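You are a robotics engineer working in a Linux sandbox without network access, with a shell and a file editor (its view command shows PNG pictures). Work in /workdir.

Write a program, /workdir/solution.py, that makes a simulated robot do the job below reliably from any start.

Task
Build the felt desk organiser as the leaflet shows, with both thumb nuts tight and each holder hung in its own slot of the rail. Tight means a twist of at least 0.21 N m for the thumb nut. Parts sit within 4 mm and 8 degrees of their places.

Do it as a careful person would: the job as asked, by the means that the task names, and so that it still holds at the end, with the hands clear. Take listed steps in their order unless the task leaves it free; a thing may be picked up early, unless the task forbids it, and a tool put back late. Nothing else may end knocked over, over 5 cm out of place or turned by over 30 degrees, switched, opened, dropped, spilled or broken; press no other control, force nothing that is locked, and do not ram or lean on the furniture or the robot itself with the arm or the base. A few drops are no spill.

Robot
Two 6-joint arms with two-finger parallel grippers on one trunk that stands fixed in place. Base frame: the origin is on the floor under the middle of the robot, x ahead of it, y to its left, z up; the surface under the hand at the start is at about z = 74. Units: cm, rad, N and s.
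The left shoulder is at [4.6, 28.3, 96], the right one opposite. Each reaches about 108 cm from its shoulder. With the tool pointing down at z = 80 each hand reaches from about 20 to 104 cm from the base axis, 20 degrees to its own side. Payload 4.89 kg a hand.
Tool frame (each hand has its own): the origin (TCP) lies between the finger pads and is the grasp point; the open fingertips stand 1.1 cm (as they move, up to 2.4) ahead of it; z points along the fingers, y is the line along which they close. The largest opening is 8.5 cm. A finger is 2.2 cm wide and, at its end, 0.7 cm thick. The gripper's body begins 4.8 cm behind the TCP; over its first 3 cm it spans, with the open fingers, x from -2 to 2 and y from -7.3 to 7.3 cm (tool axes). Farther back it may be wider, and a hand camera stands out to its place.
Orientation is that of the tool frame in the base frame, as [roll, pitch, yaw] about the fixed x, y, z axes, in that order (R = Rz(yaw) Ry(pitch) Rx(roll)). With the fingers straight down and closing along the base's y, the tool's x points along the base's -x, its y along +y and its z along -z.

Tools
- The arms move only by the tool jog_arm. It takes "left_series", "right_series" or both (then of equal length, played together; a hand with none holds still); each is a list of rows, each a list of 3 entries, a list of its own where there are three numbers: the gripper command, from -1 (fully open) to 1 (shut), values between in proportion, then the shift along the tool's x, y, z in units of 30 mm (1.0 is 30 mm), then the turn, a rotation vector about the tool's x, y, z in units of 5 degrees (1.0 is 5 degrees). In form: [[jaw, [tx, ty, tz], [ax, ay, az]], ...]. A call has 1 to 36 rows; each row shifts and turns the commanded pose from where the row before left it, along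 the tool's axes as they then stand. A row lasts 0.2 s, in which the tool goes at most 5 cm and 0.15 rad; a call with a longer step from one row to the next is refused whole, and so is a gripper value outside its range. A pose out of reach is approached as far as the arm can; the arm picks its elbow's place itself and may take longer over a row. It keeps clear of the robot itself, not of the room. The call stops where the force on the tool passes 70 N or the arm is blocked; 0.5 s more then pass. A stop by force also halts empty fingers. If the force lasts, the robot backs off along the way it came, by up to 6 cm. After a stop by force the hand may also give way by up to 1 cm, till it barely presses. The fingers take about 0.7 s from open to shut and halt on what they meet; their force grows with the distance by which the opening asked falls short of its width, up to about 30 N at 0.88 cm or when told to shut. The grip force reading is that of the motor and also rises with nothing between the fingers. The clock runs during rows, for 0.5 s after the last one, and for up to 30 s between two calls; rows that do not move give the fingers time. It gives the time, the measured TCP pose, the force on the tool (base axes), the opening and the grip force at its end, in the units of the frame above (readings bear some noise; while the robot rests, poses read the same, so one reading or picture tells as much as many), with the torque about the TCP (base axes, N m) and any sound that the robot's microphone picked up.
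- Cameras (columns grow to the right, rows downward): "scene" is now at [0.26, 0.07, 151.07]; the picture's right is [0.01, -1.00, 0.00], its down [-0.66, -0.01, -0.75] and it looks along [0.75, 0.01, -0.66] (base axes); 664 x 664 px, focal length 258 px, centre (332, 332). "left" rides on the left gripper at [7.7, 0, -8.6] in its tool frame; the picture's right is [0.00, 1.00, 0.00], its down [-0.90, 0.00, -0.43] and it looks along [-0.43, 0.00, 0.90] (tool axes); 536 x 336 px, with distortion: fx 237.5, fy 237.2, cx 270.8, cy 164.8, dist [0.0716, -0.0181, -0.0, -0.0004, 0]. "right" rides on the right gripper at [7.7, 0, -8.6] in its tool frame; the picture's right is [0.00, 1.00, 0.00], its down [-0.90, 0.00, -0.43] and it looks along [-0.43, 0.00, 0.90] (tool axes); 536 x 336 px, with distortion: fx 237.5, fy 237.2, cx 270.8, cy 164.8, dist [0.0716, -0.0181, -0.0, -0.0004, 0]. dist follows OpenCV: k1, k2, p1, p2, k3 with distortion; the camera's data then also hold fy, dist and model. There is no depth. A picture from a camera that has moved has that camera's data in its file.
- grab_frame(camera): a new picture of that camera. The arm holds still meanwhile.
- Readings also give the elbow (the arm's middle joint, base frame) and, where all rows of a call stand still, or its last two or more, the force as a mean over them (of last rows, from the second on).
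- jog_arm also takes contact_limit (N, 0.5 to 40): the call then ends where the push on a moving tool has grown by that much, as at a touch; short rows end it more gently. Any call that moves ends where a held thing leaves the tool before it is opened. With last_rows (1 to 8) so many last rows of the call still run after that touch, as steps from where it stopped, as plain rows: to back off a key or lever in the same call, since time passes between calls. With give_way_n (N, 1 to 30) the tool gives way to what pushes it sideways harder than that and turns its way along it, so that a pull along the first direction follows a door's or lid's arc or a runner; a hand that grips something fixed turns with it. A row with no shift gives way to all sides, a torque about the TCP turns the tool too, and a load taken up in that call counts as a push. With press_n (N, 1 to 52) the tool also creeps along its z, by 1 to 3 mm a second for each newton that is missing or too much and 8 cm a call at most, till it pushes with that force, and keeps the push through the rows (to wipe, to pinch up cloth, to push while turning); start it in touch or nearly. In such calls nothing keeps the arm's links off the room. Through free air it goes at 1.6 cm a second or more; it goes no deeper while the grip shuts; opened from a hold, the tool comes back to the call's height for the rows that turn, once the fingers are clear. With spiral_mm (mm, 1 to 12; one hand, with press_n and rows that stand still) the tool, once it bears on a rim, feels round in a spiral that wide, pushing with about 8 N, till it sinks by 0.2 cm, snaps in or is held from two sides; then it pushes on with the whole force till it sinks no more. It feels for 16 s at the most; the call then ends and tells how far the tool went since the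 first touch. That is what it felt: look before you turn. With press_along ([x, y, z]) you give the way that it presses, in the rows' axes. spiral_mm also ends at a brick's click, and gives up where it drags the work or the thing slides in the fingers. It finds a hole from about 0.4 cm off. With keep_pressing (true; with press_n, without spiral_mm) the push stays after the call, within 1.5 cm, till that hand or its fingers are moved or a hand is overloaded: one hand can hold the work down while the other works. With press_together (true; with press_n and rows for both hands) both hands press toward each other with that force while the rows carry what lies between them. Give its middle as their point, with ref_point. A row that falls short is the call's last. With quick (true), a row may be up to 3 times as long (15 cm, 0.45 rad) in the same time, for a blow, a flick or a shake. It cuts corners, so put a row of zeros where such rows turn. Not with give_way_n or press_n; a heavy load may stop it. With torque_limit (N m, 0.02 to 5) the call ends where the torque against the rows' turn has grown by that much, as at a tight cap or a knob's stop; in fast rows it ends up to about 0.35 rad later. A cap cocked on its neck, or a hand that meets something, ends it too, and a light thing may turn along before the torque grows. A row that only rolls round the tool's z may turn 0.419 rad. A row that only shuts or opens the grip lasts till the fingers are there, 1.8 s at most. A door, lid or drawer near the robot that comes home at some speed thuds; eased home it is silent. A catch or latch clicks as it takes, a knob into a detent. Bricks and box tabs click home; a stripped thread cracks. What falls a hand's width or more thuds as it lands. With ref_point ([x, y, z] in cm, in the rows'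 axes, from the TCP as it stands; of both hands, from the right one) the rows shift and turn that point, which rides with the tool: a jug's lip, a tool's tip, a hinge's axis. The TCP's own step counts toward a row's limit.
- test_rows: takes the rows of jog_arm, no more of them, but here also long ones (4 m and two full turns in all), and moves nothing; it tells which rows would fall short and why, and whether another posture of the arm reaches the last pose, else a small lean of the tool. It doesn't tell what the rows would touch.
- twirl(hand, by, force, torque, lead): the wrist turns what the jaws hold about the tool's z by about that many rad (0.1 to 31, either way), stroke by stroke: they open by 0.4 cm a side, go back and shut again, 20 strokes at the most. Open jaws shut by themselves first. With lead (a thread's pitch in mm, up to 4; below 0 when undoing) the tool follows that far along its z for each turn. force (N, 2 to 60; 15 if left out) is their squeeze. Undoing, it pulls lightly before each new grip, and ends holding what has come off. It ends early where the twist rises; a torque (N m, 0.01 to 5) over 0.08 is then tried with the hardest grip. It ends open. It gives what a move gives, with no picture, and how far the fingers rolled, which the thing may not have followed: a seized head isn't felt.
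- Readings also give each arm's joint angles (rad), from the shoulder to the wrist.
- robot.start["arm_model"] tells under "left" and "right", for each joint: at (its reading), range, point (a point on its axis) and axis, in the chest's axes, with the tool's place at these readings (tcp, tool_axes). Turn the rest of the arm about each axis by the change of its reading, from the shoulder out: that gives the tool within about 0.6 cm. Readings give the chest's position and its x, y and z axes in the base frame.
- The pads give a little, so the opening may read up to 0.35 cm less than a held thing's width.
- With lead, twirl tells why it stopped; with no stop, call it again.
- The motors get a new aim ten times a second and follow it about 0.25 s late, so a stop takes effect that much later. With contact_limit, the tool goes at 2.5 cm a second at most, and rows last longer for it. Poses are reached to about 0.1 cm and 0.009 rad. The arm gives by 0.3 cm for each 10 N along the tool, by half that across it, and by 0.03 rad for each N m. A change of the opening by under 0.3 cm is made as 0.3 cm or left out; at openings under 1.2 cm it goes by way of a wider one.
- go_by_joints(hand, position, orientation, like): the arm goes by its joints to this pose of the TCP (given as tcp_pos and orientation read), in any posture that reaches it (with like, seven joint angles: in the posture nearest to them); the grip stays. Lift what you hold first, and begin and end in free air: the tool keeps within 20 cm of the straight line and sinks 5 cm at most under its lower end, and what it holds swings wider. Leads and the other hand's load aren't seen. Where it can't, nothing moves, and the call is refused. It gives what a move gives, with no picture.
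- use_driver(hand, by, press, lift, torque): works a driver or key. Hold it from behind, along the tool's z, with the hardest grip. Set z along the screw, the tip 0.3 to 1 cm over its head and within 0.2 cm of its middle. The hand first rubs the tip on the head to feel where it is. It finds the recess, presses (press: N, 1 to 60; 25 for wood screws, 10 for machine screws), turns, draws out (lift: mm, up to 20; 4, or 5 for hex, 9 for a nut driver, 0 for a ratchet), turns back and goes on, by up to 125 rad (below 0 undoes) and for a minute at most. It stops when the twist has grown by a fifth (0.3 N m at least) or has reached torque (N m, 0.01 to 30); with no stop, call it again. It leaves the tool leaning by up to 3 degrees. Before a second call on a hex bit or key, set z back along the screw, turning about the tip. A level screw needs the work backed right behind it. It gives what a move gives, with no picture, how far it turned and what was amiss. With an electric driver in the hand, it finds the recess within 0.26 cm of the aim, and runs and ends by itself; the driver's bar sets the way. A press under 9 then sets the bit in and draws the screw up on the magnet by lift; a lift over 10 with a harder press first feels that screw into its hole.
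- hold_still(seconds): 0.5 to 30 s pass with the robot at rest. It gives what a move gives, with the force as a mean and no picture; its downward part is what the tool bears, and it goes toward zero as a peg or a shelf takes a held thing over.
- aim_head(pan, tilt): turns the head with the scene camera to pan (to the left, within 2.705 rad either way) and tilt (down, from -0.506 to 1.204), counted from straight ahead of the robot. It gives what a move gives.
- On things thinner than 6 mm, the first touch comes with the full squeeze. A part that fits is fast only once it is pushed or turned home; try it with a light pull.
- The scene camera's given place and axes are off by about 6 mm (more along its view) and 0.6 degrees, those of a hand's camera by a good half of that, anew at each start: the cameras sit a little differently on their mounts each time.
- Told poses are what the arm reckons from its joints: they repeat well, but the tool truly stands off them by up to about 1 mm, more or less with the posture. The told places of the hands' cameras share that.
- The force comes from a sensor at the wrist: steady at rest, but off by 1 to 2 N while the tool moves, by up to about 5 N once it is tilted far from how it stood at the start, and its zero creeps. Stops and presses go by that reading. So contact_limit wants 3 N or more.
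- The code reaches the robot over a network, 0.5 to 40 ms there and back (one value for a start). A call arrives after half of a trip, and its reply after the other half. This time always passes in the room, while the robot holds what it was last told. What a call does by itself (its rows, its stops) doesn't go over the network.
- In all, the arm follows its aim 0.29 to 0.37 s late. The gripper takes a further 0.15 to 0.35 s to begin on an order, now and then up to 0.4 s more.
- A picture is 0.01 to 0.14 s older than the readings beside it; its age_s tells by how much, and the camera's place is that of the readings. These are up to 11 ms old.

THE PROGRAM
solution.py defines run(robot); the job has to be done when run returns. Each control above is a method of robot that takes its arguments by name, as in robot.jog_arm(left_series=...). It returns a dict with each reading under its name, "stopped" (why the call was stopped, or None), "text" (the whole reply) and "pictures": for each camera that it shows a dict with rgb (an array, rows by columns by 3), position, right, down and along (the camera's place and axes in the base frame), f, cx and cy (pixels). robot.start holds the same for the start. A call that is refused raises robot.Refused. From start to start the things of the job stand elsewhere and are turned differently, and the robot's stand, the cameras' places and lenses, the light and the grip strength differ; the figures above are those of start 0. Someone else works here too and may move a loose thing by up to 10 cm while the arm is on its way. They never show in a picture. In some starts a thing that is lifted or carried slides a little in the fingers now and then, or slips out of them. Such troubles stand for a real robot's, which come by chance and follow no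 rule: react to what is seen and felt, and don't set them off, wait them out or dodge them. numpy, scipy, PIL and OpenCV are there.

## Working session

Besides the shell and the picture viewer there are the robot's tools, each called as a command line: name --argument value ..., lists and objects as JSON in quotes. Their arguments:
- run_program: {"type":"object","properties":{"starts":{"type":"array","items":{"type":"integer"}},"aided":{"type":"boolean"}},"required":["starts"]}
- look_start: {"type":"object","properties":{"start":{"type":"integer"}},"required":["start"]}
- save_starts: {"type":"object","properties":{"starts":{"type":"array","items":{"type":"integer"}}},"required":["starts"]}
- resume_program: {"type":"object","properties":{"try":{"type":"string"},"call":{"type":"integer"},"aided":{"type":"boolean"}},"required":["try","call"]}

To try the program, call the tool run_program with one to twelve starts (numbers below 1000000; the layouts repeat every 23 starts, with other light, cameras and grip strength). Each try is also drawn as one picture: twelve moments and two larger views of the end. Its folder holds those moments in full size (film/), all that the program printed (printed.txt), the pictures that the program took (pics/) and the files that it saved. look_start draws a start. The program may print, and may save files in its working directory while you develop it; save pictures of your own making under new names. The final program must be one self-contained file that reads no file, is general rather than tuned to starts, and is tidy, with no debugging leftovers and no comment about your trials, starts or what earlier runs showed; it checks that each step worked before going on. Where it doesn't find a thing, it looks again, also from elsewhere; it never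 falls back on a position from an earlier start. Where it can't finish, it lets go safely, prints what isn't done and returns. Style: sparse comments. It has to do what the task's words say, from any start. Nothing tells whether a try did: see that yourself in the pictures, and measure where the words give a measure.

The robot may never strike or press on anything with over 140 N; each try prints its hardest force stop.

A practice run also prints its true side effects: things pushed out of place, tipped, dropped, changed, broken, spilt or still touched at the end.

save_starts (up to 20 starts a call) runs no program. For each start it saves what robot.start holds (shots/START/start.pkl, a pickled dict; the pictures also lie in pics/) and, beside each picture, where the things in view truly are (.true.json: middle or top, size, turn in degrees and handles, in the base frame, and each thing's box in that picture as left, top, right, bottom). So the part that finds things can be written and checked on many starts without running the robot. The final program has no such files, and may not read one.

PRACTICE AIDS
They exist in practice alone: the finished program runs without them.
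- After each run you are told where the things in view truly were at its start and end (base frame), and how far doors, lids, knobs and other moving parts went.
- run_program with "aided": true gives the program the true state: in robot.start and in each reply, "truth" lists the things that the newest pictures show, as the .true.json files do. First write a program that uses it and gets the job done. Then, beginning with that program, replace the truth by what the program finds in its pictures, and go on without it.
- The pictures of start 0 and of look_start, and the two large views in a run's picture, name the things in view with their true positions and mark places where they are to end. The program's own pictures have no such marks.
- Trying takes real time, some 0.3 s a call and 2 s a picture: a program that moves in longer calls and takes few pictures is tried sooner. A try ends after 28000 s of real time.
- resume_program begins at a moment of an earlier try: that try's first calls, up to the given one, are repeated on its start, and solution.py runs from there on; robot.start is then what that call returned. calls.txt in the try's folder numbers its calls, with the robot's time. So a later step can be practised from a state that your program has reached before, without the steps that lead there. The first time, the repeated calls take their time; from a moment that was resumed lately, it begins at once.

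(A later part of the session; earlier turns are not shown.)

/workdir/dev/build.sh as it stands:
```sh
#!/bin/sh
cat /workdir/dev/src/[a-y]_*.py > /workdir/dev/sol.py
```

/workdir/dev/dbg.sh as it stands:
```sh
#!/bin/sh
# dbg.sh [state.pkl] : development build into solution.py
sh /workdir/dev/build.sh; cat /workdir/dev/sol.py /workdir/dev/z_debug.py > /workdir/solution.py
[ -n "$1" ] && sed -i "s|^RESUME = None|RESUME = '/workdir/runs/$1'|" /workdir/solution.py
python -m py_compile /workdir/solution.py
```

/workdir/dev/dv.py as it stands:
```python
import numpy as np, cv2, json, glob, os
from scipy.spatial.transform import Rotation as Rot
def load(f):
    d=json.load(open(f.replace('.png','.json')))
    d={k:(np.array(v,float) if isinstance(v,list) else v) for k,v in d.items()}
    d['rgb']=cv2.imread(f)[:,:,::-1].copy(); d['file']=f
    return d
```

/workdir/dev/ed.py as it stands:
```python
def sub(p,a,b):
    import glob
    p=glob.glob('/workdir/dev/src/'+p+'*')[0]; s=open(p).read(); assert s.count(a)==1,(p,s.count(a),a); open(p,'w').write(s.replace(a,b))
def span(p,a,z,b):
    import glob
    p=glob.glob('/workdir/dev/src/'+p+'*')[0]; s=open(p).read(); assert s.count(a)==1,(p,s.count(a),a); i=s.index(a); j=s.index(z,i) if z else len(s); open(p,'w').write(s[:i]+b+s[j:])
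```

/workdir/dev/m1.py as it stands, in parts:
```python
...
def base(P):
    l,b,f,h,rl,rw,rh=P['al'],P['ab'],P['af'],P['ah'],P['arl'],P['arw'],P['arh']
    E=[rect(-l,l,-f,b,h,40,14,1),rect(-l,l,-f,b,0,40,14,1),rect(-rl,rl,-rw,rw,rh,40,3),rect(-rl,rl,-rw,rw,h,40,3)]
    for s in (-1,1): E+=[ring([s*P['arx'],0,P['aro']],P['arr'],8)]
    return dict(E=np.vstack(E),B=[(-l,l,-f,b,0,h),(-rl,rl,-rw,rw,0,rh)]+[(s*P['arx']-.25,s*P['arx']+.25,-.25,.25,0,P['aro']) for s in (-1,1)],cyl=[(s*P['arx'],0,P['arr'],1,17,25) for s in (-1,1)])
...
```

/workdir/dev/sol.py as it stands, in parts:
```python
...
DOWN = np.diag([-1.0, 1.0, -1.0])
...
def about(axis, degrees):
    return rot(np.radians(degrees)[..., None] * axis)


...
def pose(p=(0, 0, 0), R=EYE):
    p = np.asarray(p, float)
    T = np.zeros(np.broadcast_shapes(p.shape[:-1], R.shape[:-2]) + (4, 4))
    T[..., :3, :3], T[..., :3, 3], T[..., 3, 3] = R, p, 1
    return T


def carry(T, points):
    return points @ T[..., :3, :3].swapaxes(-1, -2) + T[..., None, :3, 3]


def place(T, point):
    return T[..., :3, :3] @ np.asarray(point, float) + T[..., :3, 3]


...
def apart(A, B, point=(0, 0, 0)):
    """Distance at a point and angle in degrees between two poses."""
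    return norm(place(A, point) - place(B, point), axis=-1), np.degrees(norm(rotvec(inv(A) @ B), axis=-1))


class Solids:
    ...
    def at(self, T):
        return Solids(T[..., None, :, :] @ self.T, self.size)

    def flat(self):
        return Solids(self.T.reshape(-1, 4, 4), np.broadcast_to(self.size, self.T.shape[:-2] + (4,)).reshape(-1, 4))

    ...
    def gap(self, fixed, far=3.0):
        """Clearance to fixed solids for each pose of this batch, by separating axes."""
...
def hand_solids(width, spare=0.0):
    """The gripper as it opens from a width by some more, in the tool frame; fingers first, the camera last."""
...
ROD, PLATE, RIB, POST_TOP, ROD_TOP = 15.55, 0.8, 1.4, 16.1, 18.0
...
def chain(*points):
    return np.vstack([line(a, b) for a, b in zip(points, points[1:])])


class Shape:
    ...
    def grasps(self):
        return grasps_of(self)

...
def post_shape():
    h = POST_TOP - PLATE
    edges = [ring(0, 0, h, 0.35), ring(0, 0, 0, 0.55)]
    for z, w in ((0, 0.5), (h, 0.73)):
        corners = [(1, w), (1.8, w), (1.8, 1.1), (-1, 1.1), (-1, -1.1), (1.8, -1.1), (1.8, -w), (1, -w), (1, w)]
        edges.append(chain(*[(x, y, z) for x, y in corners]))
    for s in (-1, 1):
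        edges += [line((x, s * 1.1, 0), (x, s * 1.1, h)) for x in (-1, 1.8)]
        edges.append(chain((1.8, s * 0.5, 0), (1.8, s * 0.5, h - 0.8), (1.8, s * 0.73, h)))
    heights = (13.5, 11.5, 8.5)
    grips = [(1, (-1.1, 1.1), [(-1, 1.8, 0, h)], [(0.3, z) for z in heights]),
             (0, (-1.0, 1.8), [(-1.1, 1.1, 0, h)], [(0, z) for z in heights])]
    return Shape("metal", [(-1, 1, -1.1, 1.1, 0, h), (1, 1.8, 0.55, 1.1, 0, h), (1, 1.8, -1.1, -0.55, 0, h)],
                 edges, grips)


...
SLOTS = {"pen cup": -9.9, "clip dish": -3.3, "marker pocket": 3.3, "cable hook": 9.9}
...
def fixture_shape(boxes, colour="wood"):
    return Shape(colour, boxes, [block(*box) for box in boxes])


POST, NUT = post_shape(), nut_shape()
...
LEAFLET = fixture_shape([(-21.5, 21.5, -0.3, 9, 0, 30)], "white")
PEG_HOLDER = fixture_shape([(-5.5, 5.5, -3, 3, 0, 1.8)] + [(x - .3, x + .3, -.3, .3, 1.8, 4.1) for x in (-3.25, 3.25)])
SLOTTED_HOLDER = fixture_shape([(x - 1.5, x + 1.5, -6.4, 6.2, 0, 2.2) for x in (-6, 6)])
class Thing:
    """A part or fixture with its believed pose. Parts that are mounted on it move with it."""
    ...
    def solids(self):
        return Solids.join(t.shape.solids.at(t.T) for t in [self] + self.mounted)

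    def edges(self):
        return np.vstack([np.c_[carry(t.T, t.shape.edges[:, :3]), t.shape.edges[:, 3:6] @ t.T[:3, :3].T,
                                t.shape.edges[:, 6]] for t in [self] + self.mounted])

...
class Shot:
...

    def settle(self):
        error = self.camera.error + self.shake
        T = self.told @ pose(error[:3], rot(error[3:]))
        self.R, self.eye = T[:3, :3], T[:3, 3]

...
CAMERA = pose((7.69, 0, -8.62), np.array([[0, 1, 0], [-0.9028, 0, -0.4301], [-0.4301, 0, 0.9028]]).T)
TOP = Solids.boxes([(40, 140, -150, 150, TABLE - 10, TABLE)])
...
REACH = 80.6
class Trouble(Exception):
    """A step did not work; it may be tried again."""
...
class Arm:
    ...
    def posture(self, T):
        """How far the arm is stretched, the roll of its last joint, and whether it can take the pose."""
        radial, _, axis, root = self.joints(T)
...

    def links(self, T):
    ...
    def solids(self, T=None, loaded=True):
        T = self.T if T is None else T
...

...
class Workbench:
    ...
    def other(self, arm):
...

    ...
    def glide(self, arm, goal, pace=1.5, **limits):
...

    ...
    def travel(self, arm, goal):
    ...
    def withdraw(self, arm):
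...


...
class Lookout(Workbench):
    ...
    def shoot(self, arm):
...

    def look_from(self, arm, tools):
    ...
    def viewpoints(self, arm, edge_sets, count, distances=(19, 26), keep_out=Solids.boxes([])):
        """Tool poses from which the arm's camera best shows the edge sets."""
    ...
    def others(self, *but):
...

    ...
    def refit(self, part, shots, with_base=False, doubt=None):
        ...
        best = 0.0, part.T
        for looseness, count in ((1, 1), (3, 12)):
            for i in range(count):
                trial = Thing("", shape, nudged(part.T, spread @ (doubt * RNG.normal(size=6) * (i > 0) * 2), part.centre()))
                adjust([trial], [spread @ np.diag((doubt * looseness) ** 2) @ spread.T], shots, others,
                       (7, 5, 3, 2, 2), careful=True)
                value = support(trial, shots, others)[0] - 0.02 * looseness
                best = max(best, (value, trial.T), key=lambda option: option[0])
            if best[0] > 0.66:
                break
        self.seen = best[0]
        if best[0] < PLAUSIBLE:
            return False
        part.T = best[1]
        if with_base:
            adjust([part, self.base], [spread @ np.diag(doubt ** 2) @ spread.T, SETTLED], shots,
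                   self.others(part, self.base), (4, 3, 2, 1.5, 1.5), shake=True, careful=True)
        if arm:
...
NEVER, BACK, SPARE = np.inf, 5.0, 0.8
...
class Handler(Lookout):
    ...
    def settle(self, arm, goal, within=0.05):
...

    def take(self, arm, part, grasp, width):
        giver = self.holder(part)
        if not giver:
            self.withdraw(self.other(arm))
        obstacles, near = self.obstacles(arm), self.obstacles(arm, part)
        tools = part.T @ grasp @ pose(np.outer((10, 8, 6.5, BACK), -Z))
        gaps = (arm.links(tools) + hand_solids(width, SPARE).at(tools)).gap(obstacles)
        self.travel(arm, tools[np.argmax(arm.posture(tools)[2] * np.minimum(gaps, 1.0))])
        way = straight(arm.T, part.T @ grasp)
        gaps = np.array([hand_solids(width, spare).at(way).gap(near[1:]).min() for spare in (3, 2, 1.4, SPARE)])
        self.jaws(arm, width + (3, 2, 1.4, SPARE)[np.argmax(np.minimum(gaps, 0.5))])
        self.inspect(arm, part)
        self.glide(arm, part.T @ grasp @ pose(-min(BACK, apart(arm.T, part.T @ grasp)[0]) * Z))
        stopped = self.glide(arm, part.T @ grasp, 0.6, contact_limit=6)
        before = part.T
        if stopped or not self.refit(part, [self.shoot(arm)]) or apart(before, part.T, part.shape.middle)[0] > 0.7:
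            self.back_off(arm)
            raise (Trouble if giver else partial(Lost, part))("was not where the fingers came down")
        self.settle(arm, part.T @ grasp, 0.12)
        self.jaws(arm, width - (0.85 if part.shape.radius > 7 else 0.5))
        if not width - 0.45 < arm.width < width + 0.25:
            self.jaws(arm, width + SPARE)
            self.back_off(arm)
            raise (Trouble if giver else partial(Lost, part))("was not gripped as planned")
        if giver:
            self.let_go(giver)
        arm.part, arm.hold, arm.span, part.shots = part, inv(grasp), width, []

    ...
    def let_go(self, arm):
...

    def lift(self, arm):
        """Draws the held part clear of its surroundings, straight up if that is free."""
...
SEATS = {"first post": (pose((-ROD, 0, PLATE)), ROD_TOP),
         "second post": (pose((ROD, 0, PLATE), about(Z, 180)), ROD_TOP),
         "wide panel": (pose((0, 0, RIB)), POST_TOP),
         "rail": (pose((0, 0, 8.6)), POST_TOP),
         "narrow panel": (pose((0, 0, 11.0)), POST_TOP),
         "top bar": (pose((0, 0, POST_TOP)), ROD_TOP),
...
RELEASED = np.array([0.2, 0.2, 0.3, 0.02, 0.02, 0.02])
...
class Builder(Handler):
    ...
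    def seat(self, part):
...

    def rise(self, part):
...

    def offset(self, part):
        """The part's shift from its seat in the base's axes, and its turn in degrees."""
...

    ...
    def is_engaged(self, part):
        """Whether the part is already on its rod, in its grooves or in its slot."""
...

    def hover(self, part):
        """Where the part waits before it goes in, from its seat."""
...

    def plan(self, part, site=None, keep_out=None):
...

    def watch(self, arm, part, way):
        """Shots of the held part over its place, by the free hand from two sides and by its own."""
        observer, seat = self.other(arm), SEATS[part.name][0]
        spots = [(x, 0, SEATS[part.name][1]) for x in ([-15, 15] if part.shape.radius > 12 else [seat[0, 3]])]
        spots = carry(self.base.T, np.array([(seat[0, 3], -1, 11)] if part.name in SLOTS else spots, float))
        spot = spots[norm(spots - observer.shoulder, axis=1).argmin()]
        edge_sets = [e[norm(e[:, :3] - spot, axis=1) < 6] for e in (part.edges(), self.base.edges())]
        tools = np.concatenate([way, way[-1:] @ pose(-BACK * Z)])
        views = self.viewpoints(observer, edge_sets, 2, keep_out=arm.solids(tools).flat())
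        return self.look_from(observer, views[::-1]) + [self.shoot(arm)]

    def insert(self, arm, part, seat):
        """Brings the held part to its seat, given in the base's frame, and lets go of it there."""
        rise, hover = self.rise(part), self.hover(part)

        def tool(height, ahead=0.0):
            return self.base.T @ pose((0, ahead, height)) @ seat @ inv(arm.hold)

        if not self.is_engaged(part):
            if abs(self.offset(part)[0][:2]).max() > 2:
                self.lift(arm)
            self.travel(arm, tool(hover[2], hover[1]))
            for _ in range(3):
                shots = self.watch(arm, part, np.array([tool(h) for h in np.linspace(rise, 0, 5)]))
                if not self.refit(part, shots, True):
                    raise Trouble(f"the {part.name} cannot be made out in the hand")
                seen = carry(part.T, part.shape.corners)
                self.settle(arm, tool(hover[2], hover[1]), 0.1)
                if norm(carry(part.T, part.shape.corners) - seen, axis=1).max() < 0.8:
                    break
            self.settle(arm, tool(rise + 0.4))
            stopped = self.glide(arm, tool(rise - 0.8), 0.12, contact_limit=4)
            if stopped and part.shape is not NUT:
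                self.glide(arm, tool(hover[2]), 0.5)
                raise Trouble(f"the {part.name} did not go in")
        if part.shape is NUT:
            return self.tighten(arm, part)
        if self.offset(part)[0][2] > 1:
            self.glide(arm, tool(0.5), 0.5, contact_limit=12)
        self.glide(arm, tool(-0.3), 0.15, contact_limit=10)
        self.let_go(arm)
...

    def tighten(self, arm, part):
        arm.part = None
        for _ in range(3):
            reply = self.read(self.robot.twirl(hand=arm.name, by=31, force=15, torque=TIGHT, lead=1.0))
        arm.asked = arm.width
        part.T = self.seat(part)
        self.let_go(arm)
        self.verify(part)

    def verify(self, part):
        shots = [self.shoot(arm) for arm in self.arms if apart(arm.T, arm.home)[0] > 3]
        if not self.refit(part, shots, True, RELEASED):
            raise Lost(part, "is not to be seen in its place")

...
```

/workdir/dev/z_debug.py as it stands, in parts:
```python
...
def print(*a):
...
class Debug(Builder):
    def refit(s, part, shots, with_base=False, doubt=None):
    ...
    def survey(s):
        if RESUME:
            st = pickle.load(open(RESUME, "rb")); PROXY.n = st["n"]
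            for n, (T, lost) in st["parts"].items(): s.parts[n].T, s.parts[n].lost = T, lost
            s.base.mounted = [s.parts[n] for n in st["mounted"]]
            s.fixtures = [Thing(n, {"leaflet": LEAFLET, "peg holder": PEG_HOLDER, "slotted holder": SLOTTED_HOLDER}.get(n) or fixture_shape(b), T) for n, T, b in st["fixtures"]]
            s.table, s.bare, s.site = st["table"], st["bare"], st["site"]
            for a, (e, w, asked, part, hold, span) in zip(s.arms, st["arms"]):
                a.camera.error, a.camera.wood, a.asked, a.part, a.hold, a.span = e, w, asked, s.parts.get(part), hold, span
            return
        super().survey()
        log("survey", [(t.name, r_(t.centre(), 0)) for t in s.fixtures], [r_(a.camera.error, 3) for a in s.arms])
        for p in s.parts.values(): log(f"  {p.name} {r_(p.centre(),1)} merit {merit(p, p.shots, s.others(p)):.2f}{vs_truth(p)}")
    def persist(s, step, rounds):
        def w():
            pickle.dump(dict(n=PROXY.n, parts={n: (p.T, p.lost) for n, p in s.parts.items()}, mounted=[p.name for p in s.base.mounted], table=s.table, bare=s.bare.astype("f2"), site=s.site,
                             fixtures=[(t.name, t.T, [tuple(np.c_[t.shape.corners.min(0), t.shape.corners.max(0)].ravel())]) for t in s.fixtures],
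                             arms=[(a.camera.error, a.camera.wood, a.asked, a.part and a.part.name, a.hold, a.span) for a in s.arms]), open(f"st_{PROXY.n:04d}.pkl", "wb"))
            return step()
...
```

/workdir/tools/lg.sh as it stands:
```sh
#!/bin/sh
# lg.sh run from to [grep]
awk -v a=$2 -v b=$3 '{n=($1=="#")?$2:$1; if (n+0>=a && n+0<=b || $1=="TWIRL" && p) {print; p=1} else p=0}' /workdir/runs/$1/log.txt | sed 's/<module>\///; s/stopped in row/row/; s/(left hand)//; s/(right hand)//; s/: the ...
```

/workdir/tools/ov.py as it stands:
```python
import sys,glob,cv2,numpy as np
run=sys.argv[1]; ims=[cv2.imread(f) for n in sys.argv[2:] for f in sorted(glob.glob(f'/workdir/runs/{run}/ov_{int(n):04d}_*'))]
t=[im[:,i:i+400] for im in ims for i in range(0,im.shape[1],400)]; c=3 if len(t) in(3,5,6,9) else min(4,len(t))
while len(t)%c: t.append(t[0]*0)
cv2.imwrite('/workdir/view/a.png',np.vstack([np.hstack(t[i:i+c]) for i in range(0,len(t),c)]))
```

View /workdir/view/a.png

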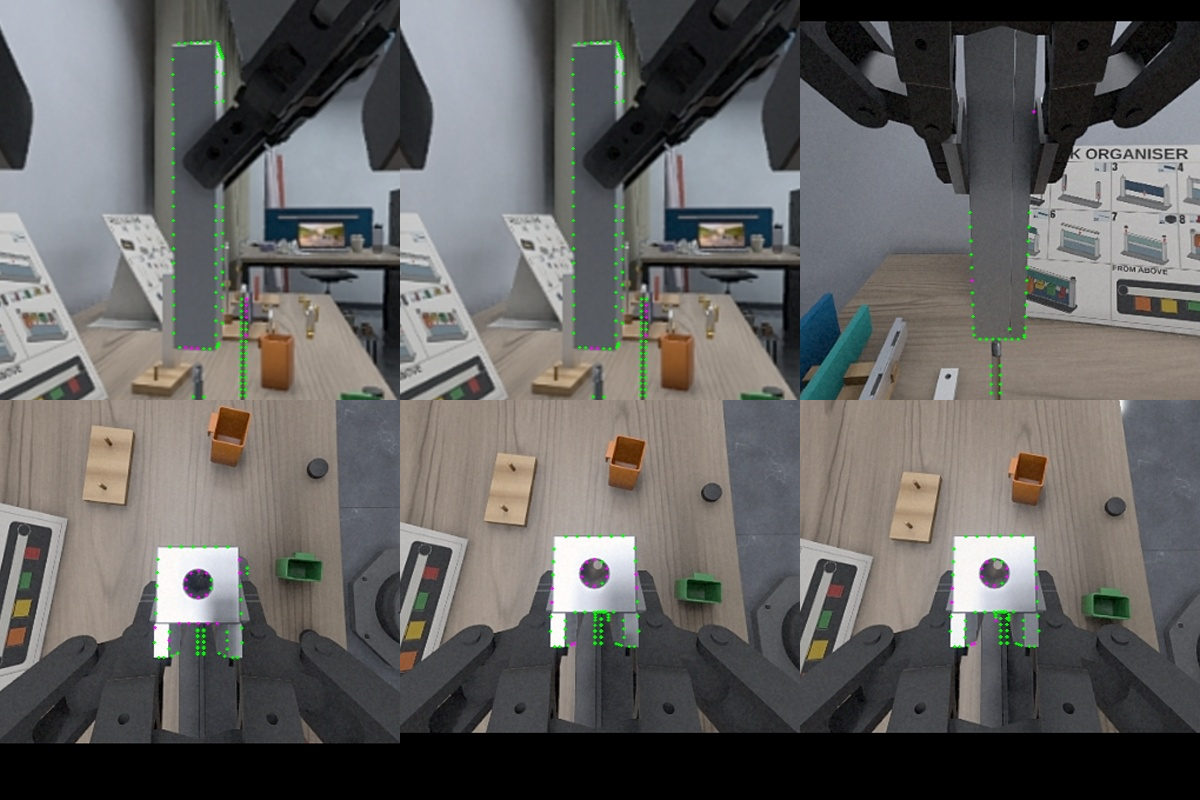

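```bash
cd /workdir; cat dev/data.py | head -60; cat > dev/st.py <<'E'
"""rebuild a Builder offline from a saved state"""
from data import *
import sol
def load(path, k=0):
    st=pickle.load(open('/workdir/runs/'+path,'rb'))
    class R: start=pickle.load(open(f'/workdir/shots/{k%23}/start.pkl','rb'))
    s=Builder(R)
    for n,(T,lost) in st['parts'].items(): s.parts[n].T,s.parts[n].lost=T,lost
    s.base.mounted=[s.parts[n] for n in st['mounted']]
    s.fixtures=[Thing(n,{"leaflet":LEAFLET,"peg holder":PEG_HOLDER,"slotted holder":SLOTTED_HOLDER}.get(n) or fixture_shape(b),T) for n,T,b in st['fixtures']]
    s.table,s.bare,s.site=st['table'],st['bare'],st['site']
    for a,(e,w,asked,part,hold,span,*more) in zip(s.arms,st['arms']):
        a.camera.error,a.camera.wood,a.asked,a.part,a.hold,a.span=e,w,asked,s.parts.get(part),hold,span
        a.T=more[0] if more else a.home
    return s
E
cat > dev/t6.py <<'E'
from st import *
s=load('013_start0/st_0089.pkl'); part=s.parts['second post']; plan=s.plan(part); arm,g,_,w=plan.step
arm.part,arm.hold,arm.width=part,inv(plan.grasps.T[g]),2.2; seat=SEATS[part.name][0]
tool=lambda h: s.base.T@pose((0,0,h))@seat@inv(arm.hold)
arm.T=tool(s.hover(part)[2]); part.T=arm.T@arm.hold
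ob=s.other(arm); way=np.array([tool(h) for h in np.linspace(s.rise(part),0,5)])
target=place(s.base.T,(ROD,0,19)); print(target, arm.T[:3,3])
heading, dip, distance, roll = np.array(list(product(range(0, 360, 20), (12, 28, 45, 62, 80), (19,26,34),(0, 180)))).T
R = about(Z, heading) @ about(Y, dip - 64.5) @ DOWN @ CAMERA[:3, :3] @ about(Z, roll)
cameras = pose(target - R[:, :, 2] * distance[:, None], R @ about(X, -9)); tools = cameras @ inv(CAMERA)
st,ro,ok=ob.posture(tools); print(ok.sum()); ok&=(st<REACH-1)&(abs(ro)<2.7); print(ok.sum()); ok&=tools[:,2,2]<-.3; print(ok.sum())
sol_=ob.links(tools)+hand_solids(8.5).at(tools)
g1=sol_.gap(TOP+s.others(part)); g2=sol_.gap(arm.solids()); g3=sol_.gap(arm.solids(np.concatenate([way, way[-1:] @ pose(-BACK * Z)])).flat())
for i in np.flatnonzero(ok): print(heading[i],dip[i],distance[i],roll[i],'tz %.2f'%tools[i,2,2],g1[i].round(1),g2[i].round(1),g3[i].round(1))
E
cd dev; export OMP_NUM_THREADS=1 OPENBLAS_NUM_THREADS=1; python t6.py | awk '{printf "%s | ", $0} NR%4==0{print ""}' | head -60
```

```text
import json,glob,sys,os,pickle,time
sys.path.insert(0,'/workdir/dev')
from dv import load
import sol
from sol import *
TN={'organiser base':('base',(0,-1.85,9.05)),'wide felt panel':('wide panel',(0,0,3.6)),'narrow felt panel':('narrow panel',(0,0,2.5)),'slotted rail':('rail',(0,-.38,1.2)),'top bar':('top bar',(0,0,.5)),
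 'pen cup':('pen cup',(0,-1.7,3.75)),'clip dish':('clip dish',(0,-1.6,1.6)),'marker pocket':('marker pocket',(0,-1.02,2.75)),'cable hook':('cable hook',(0,-1.3,2.5)),'grooved post':('post',(.4,0,7.65)),'thumb nut':('nut',(0,0,.8)),
 'peg holder':('peg holder',(0,0,2.05)),'slotted holder':('slotted holder',(0,0,1.1))}
def truth_things(things):
    out={}
    for t in things:
        if t['name'] not in TN: continue
        n,c=TN[t['name']]
        if n in('post','nut'): n=('second ' if 'first '+n in out else 'first ')+n
        R=about(Z,t['yaw']+(90 if n=='slotted holder' else 0)); T=pose(np.array(t['centre'])-R@c,R); T[2,3]=t['foot_top_z'][0]; out[n]=T
    return out
def truth(k):
    out={}
    for cam in('scene','left','right'):
        for n,T in truth_things(json.load(open(f'/workdir/shots/{k%23}/pics/000_{cam}.true.json'))['things']).items(): out.setdefault(n,T)
    return out
def pics(d,skip0=True):
    return [(f[:-4].split('_')[-1],load(f)) for f in sorted(glob.glob(d+'/pics/*.png')) if 'scene' not in f and not(skip0 and '/000_' in f)]
def grid(ims,cols,out):
    ims=list(ims)
    while len(ims)%cols: ims.append(ims[0]*0)
    cv2.imwrite(out,np.vstack([np.hstack(ims[i:i+cols]) for i in range(0,len(ims),cols)])[:,:,::-1])
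[ 81.08437605 -16.81779826  93.00197407] [ 81.09429636 -15.2172501  104.06191649] | 116 | 95 | 91 | 
0 12 19 0 tz -0.48 3.0 3.0 -2.8 | 0 12 26 0 tz -0.48 3.0 3.0 -0.8 | 0 12 34 0 tz -0.48 3.0 3.0 0.8 | 0 28 19 0 tz -0.70 3.0 -1.4 -5.8 | 
0 28 26 0 tz -0.70 3.0 -0.7 -6.2 | 0 28 34 0 tz -0.70 3.0 0.1 -6.0 | 0 45 19 0 tz -0.88 3.0 -5.1 -9.1 | 0 45 26 0 tz -0.88 3.0 -4.5 -8.3 | 
0 45 26 180 tz -0.48 3.0 3.0 -3.7 | 0 45 34 0 tz -0.88 3.0 -3.7 -6.9 | 0 45 34 180 tz -0.48 3.0 0.8 -2.8 | 0 62 19 180 tz -0.71 3.0 0.1 -6.3 | 
0 62 26 180 tz -0.71 3.0 -0.8 -6.1 | 0 62 34 180 tz -0.71 3.0 -3.3 -6.8 | 0 80 19 180 tz -0.90 3.0 -4.0 -8.0 | 0 80 26 180 tz -0.90 3.0 -4.7 -8.1 | 
20 12 19 0 tz -0.48 3.0 0.8 -6.2 | 20 12 26 0 tz -0.48 3.0 -1.8 -5.8 | 20 12 34 0 tz -0.48 3.0 -4.6 -5.2 | 20 28 19 0 tz -0.70 3.0 -5.4 -8.7 | 
20 28 26 0 tz -0.70 3.0 -8.2 -9.3 | 20 28 34 0 tz -0.70 3.0 -8.1 -8.2 | 20 45 19 180 tz -0.48 3.0 3.0 -4.6 | 20 45 26 180 tz -0.48 3.0 -1.3 -6.7 | 
20 45 34 180 tz -0.48 3.0 -7.4 -8.3 | 20 62 19 180 tz -0.71 3.0 -3.2 -8.5 | 20 62 26 180 tz -0.71 3.0 -8.2 -9.2 | 20 62 34 180 tz -0.71 3.0 -8.3 -8.3 | 
260 12 19 0 tz -0.48 3.0 2.0 -5.3 | 260 12 26 0 tz -0.48 3.0 3.0 -1.3 | 260 12 34 0 tz -0.48 3.0 3.0 3.0 | 260 28 19 0 tz -0.70 3.0 -2.5 -6.2 | 
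260 28 26 0 tz -0.70 3.0 1.4 -5.7 | 260 28 34 0 tz -0.70 3.0 3.0 -1.6 | 260 45 19 180 tz -0.48 3.0 1.5 -4.3 | 260 45 26 180 tz -0.48 3.0 3.0 -3.3 | 
260 45 34 180 tz -0.48 3.0 3.0 0.5 | 260 62 19 180 tz -0.71 3.0 -3.0 -5.3 | 260 62 26 180 tz -0.71 3.0 -3.2 -5.5 | 280 12 19 0 tz -0.48 3.0 2.0 -5.3 | 
280 12 26 0 tz -0.48 3.0 3.0 -1.4 | 280 12 34 0 tz -0.48 3.0 3.0 3.0 | 280 28 19 0 tz -0.70 3.0 -2.4 -8.4 | 280 28 26 0 tz -0.70 3.0 1.5 -5.7 | 
280 28 34 0 tz -0.70 3.0 3.0 -1.7 | 280 45 19 0 tz -0.88 3.0 -6.8 -7.4 | 280 45 19 180 tz -0.48 3.0 1.5 -4.4 | 280 45 26 0 tz -0.88 3.0 -4.8 -7.4 | 
280 45 26 180 tz -0.48 3.0 3.0 -3.4 | 280 45 34 0 tz -0.88 3.0 -4.0 -4.6 | 280 45 34 180 tz -0.48 3.0 3.0 0.5 | 280 62 19 180 tz -0.71 3.0 -2.9 -5.4 | 
280 62 26 180 tz -0.71 3.0 -3.2 -5.5 | 280 62 34 180 tz -0.71 3.0 -3.4 -4.2 | 280 80 19 180 tz -0.90 3.0 -4.8 -7.8 | 280 80 26 180 tz -0.90 3.0 -5.4 -7.7 | 
300 12 19 0 tz -0.48 3.0 3.0 -5.1 | 300 12 26 0 tz -0.48 3.0 3.0 -1.1 | 300 12 34 0 tz -0.48 3.0 3.0 3.0 | 300 28 19 0 tz -0.70 3.0 -1.5 -7.6 | 
300 28 26 0 tz -0.70 3.0 2.2 -4.9 | 300 28 34 0 tz -0.70 3.0 3.0 -1.5 | 300 45 19 0 tz -0.88 3.0 -6.5 -7.7 | 300 45 26 0 tz -0.88 3.0 -4.5 -7.3 | 
300 45 26 180 tz -0.48 3.0 3.0 -2.9 | 300 45 34 0 tz -0.88 3.0 -3.5 -4.6 | 300 45 34 180 tz -0.48 3.0 3.0 0.7 | 300 62 19 180 tz -0.71 3.0 -2.2 -4.8 | 
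300 62 26 180 tz -0.71 3.0 -1.0 -6.0 | 300 62 34 180 tz -0.71 3.0 -2.6 -4.7 | 300 80 19 180 tz -0.90 3.0 -3.4 -7.5 | 300 80 26 180 tz -0.90 3.0 -5.1 -7.6 | 
300 80 34 180 tz -0.90 3.0 -7.1 -7.5 | 320 12 19 0 tz -0.48 3.0 3.0 -5.1 | 320 12 26 0 tz -0.48 3.0 3.0 0.1 | 320 12 34 0 tz -0.48 3.0 3.0 3.0 | 
320 28 19 0 tz -0.70 3.0 -1.5 -6.8 | 320 28 26 0 tz -0.70 3.0 3.0 -4.9 | 320 28 34 0 tz -0.70 3.0 3.0 -0.8 | 320 45 19 0 tz -0.88 3.0 -6.5 -8.6 | 
320 45 26 0 tz -0.88 3.0 -5.5 -7.9 | 320 45 34 0 tz -0.88 3.0 -4.0 -5.0 | 340 12 19 0 tz -0.48 3.0 3.0 -1.3 | 340 12 26 0 tz -0.48 3.0 3.0 0.7 | 
340 12 34 0 tz -0.48 3.0 3.0 3.0 | 340 28 19 0 tz -0.70 3.0 0.1 -5.5 | 340 28 26 0 tz -0.70 3.0 3.0 -4.5 | 340 28 34 0 tz -0.70 3.0 3.0 -1.1 | 
340 45 19 0 tz -0.88 3.0 -4.6 -8.2 | 340 45 26 0 tz -0.88 3.0 -1.9 -7.7 | 340 45 34 0 tz -0.88 3.0 -0.8 -4.5 | 
```

```bash
cd /workdir; tools/lg.sh 013_start0 143 200 '^#|STOP' | cut -c1-250; python tools/ov.py 013_start0 143 173 183
```

```text
# 143 confirm second post True leaning False at [81.4,-27.5,75.4] merit 0.71 err[0.02,-0.06,-0.04] yaw-66.3/89.0 tilt90.0/90
# 143 plan second post right set down cost 6.6 tool z[0.0,-0.0,-1.0] x[-0.01,-1.0,0.0] at [-0.9,0.0,8.5]
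# 146 refit second post n1 seen 0.76 moved [-0.01,0.06,0.04] 0.0deg err[0.01,-0.0,0.0] yaw87.2/89.0 tilt90.0/90
# 149 refit second post n1 seen 0.54 moved [0.02,-0.05,0.0] 0.0deg err[0.03,-0.05,0.0] yaw-91.8/89.0 tilt90.0/90
# 154 refit second post n1 seen 0.77 moved [0.03,-0.01,0.16] 0.1deg err[0.02,-0.03,0.11] yaw175.6/-34.0 tilt90.0/90
  156 t346 set_down/glide r p[85.48,-46.38,76.7] F[0.3,0.8,-0.3] M[-0.14,0.05,0.0] w2.2 STOP row 9  limit
# 158 plan second post right mount cost 2.4 tool z[-0.0,0.71,-0.71] x[-0.0,0.71,0.71] at [-1.0,0.0,9.8]
# 161 refit second post n1 seen 0.66 moved [0.01,-0.0,0.0] 0.1deg err[0.13,-0.04,0.0] yaw92.4/-89.0 tilt90.0/90
# 164 refit second post n1 seen 0.66 moved [-0.02,0.02,0.0] 0.1deg err[0.11,-0.02,0.0] yaw93.7/-89.0 tilt90.0/90
# 173 refit second post n3 seen 0.56 moved [0.01,0.15,-0.04] 0.2deg err[0.02,0.08,-0.02] yaw89.5/-91.0 tilt0.3/180 base moved [0.02,0.04,-0.01] 0.10deg err[0.01,0.1,0.05] yaw-90.4/-90.0 tilt0.1/0 off [0.05,0.14,18.53] 0.3
  179 t387 insert/glide r p[81.16,-17.93,101.93] F[1.7,0.3,-1.0] M[0.15,0.08,0.12] w2.2 STOP row 8  limit
# 180 PRINT the second post did not go in
# 180 plan second post right mount cost 0.9 tool z[0.0,0.71,-0.7] x[-0.01,-0.7,-0.71] at [-1.2,0.0,9.9]
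# 183 refit second post n3 seen 0.56 moved [-0.02,0.01,-0.0] 0.1deg err[0.08,0.13,-0.04] yaw89.5/-91.0 tilt0.5/180 base moved [0.01,0.01,-0.01] 0.04deg err[0.03,0.1,0.04] yaw-90.4/-90.0 tilt0.1/0 off [0.01,-0.03,18.53] 0.4
  189 t396 insert/glide r p[81.21,-17.95,101.95] F[1.2,0.3,-1.0] M[0.17,0.1,0.11] w2.2 STOP row 8  limit
# 190 PRINT the second post did not go in
# 190 plan second post right mount cost 0.9 tool z[0.0,0.71,-0.7] x[-0.01,-0.7,-0.71] at [-1.2,-0.0,9.9]
# 193 refit second post n3 seen 0.58 moved [0.02,-0.01,0.01] 0.1deg err[0.02,0.09,-0.08] yaw89.6/-91.0 tilt0.4/180 base moved [-0.0,-0.0,-0.01] 0.04deg err[0.03,0.1,0.03] yaw-90.4/-90.0 tilt0.1/0 off [-0.06,-0.0,18.49] 0.3
  195 t401 insert/glide r p[81.22,-17.86,101.95] F[0.2,-0.4,0.1] M[0.12,0.02,0.0] w2.2 STOP row 9  limit
# 196 PRINT the second post did not go in
# 196 plan second post right mount cost 0.9 tool z[-0.0,0.71,-0.7] x[-0.0,-0.7,-0.71] at [-1.2,0.0,9.9]
# 199 refit second post n3 seen 0.55 moved [0.0,0.01,-0.0] 0.1deg err[0.03,0.16,-0.1] yaw90.1/-90.0 tilt0.4/180 base moved [0.01,0.01,-0.01] 0.11deg err[0.04,0.11,0.03] yaw-90.5/-90.0 tilt0.2/0 off [-0.02,0.01,18.49] 0.6
```

View /workdir/view/a.png

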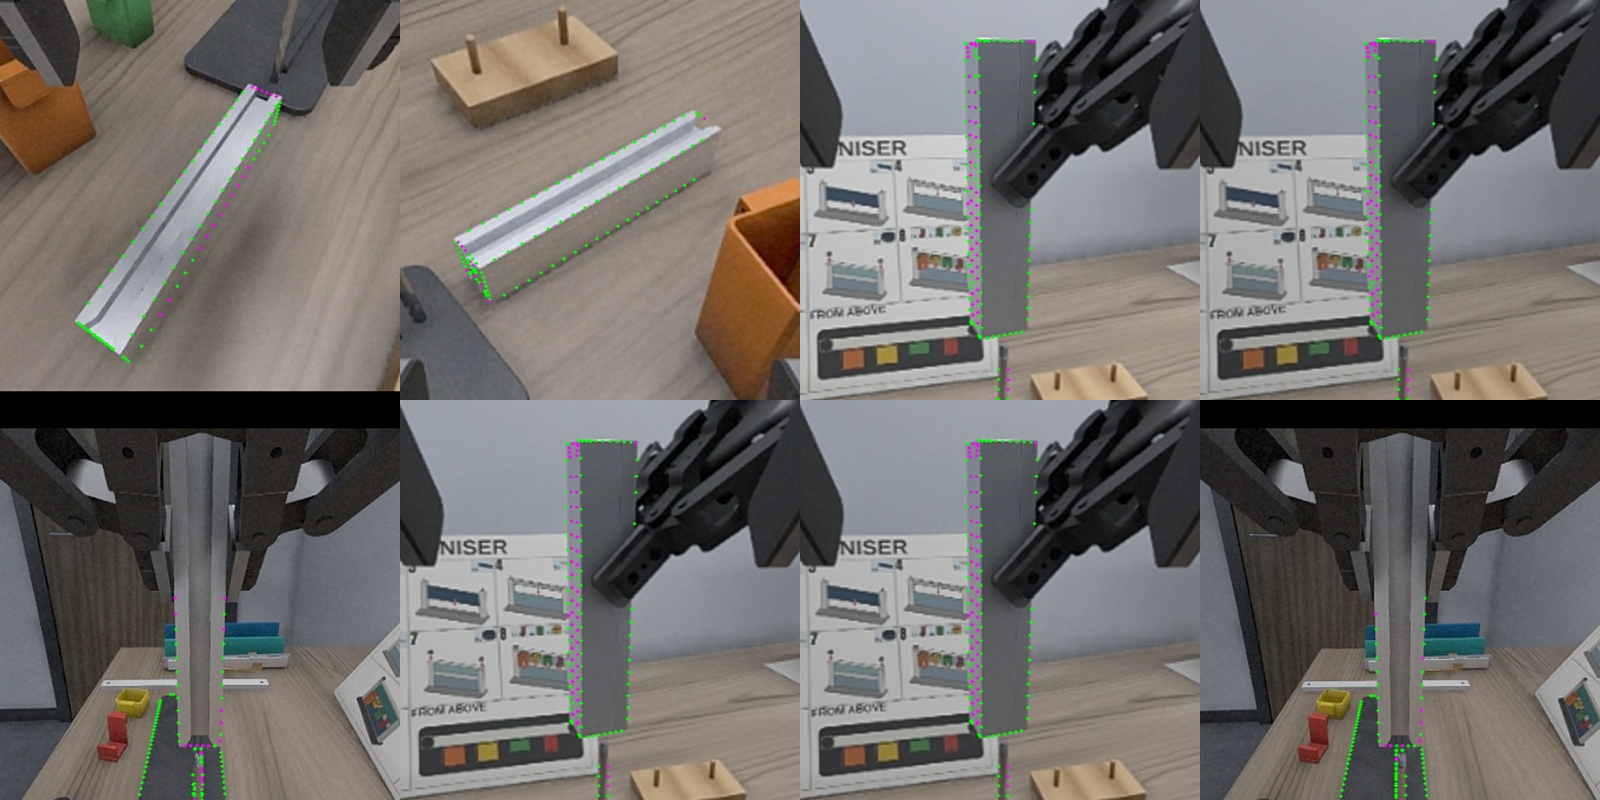

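```bash
cd /workdir/dev; python - <<'E'
from ed import *
span('g_','    def watch(','    def tighten(','''    def watch(self, arm, part, way):
        """Shots of the held part over its place, by its own hand and by the free one, which ends clear of the way."""
        observer, seat = self.other(arm), SEATS[part.name][0]
        spots = [(x, 0, SEATS[part.name][1]) for x in ([-15, 15] if part.shape.radius > 12 else [seat[0, 3]])]
        spots = carry(self.base.T, np.array([(seat[0, 3], -1, 11)] if part.name in SLOTS else spots, float))
        spot = spots[norm(spots - observer.shoulder, axis=1).argmin()]
        edge_sets = [e[norm(e[:, :3] - spot, axis=1) < 6] for e in (part.edges(), self.base.edges())]
        busy = arm.solids(np.concatenate([way, way[-1:] @ pose(-BACK * Z)])).flat()
        views = self.viewpoints(observer, edge_sets, 2, (19, 26, 34))
        views.sort(key=lambda T: observer.solids(T).gap(busy))
        shots = self.look_from(observer, views)
        if observer.solids().gap(busy) < 2:
            shots += self.look_from(observer, self.viewpoints(observer, edge_sets, 1, (26, 34, 42), busy))
        if observer.solids().gap(busy) < 1.5:
            self.withdraw(observer)
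        return shots + [self.shoot(arm)]

    def glance(self):
        return [self.shoot(arm) for arm in self.arms if apart(arm.T, arm.home)[0] > 3]

    def insert(self, arm, part, seat):
        """Brings the held part to its seat, given in the base's frame, and lets go of it there."""
        rise, hover = self.rise(part), self.hover(part)

        def tool(height, ahead=0.0):
            return self.base.T @ pose((0, ahead, height)) @ seat @ inv(arm.hold)

        def look(shots):
            before = carry(part.T, part.shape.corners)
            if not self.refit(part, shots, True):
                raise Trouble(f"the {part.name} cannot be made out in the hand")
            return norm(carry(part.T, part.shape.corners) - before, axis=1).max()

        if not self.is_engaged(part):
            if abs(self.offset(part)[0][:2]).max() > 2:
                self.lift(arm)
            for _ in range(3):
                self.travel(arm, tool(hover[2], hover[1]))
                if look(self.watch(arm, part, np.array([tool(h) for h in np.linspace(hover[2], 0, 6)]))) < 0.8:
                    break
            self.glide(arm, tool(hover[2], hover[1]), 0.6)
            self.settle(arm, tool(rise + 0.4), 0.07, place(inv(tool(0)) @ self.seat(part), (0, 0, 0)))
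            stopped = self.glide(arm, tool(rise - 0.8), 0.12, contact_limit=4)
            if part.shape is not NUT and (stopped or part.shape.radius > 12 and look(self.glance()) > 0.4):
                self.glide(arm, pose(1.5 * Z) @ arm.T, 0.5)
                raise Trouble(f"the {part.name} did not go in")
        if part.shape is NUT:
            return self.tighten(arm, part)
        if self.offset(part)[0][2] > 1:
            self.glide(arm, tool(0.5), 0.5, contact_limit=12)
        self.glide(arm, tool(-0.3), 0.15, contact_limit=10)
        self.let_go(arm)
        self.verify(part)

''')
sub('g_','''        shots = [self.shoot(arm) for arm in self.arms if apart(arm.T, arm.home)[0] > 3]
        if not self.refit(part, shots, True, RELEASED):''','''        if not self.refit(part, self.glance(), True, RELEASED):''')
span('f_','    def settle(','    def take(','''    def settle(self, arm, goal, within, point=(0, 0, 0)):
        """Creeps on till a point in the tool's frame is where the goal has it."""
        for _ in range(3):
            distance, angle = apart(arm.T, goal, point)
            if distance < within and angle < 6 * within:
                return
            stopped = self.glide(arm, goal, 0.6, contact_limit=8)
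            if stopped:
                raise Trouble(f"the {arm.name} hand met something: {stopped}")

''')
sub('e_','''            if best[0] > 0.66:
                break''','''            if best[0] > (0.66 if len(shots) > 1 else 0.5):
                break''')
sub('b_','''        edges.append(chain((1.8, s * 0.5, 0), (1.8, s * 0.5, h - 0.8), (1.8, s * 0.73, h)))''','''        edges += [chain((x, s * 0.5, 0), (x, s * 0.5, h - 0.8), (x, s * 0.73, h)) for x in (1.0, 1.8)]''')
E
sed -i 's/a.hold, a.span) for a in s.arms\]/a.hold, a.span, a.T) for a in s.arms]/; s/for a, (e, w, asked, part, hold, span) in/for a, (e, w, asked, part, hold, span, *_) in/' z_debug.py
sh dbg.sh 013_start0/st_0089.pkl; head -c 600 ../runs/013_start0/calls.txt; grep -c . ../runs/013_start0/calls.txt; sed -n '88,91p' ../runs/013_start0/calls.txt | cut -c1-150
```

```text
1 2.3 s jog_arm
2 4.4 s jog_arm
3 4.4 s grab_frame
4 6.1 s jog_arm
5 6.1 s grab_frame
6 8.4 s jog_arm
7 8.4 s grab_frame
8 13.8 s jog_arm
9 13.8 s grab_frame
10 16.4 s jog_arm
11 16.5 s grab_frame
12 20.2 s jog_arm
13 20.2 s grab_frame
14 22.5 s jog_arm
15 25.6 s jog_arm
16 25.6 s grab_frame
17 27.5 s jog_arm
18 27.5 s grab_frame
19 29.8 s jog_arm
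20 29.8 s grab_frame
21 35.1 s jog_arm
22 35.1 s grab_frame
23 37.8 s jog_arm
24 37.9 s grab_frame
25 41.5 s jog_arm
26 41.6 s grab_frame
27 73.6 s jog_arm
28 78.4 s jog_arm
29 79.7 s jog_arm
30 79.7 s grab_frame
31 81.9 s jog_arm
32 85.1 s jog_arm
3244
88 204.1 s grab_frame
89 204.1 s grab_frame
90 208.9 s jog_arm
91 214.8 s jog_arm
```

resume_program --try "013_start0" --call 89 --aided true

```text
start 0: the program ran to its end; ended at 831 s after 269 calls; force stops 0; side effects: org nut0 is still touched; picture: runs/014_start0/film.png
truly, at the start (base frame, cm): organiser base middle [88.2, -3.3, 83.0], turned -99.0 degrees; grooved post middle [94.9, -28.8, 83.4], turned -97.0 degrees; grooved post middle [94.1, -35.3, 83.4], turned -97.0 degrees; wide felt panel middle [87.8, 37.0, 78.4], turned 3.0 degrees; narrow felt panel middle [88.0, 32.6, 77.3], turned 3.0 degrees; slotted rail middle [88.2, 27.7, 76.0], turned 3.0 degrees; top bar middle [78.8, 20.4, 74.5], turned 0.0 degrees; pen cup middle [77.5, -34.7, 77.7], turned -103.0 degrees; clip dish middle [70.0, 12.1, 75.6], turned 168.0 degrees; marker pocket middle [67.9, -16.9, 76.7], turned 174.0 degrees; cable hook middle [69.3, 3.2, 76.5], turned -14.0 degrees; thumb nut middle [63.9, -31.2, 74.8], turned 176.0 degrees; thumb nut middle [73.2, -5.2, 74.8], turned 82.0 degrees; peg holder middle [94.5, -31.9, 76.0], turned -97.0 degrees; slotted holder middle [88.0, 32.6, 75.1], turned -87.0 degrees
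truly, at the end (base frame, cm): organiser base middle [79.4, -1.2, 83.0], turned -90.0 degrees; grooved post middle [81.2, 13.9, 82.5], turned -90.0 degrees; grooved post middle [81.1, -16.3, 82.5], turned 90.0 degrees; wide felt panel middle [81.2, -1.3, 79.1], turned -90.0 degrees; narrow felt panel middle [81.1, -1.1, 87.6], turned -90.0 degrees; slotted rail middle [80.7, -1.1, 83.9], turned -90.0 degrees; top bar middle [81.1, -1.2, 90.7], turned -90.0 degrees; pen cup middle [77.5, -34.7, 77.7], turned -103.0 degrees; clip dish middle [70.0, 12.1, 75.6], turned 168.0 degrees; marker pocket middle [67.9, -16.9, 76.7], turned 174.0 degrees; cable hook middle [69.3, 3.2, 76.5], turned -14.0 degrees; thumb nut middle [81.1, -16.6, 94.3], turned -69.0 degrees; thumb nut middle [81.2, 14.3, 92.0], turned -157.0 degrees; peg holder middle [94.5, -31.9, 76.0], turned -97.0 degrees; leaflet middle [113.5, -5.0, 87.3], turned -99.0 degrees
202 the narrow panel did not go in
271 the second nut slipped out of the right hand
302 the left arm fell short
310 the left arm fell short
318 the left arm fell short
326 the left arm fell short
334 the left arm fell short
342 the left arm fell short
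350 the left arm fell short
358 the left arm fell short
358 too many attempts
calls 358 clock 831 wall 908 cpu 28
```

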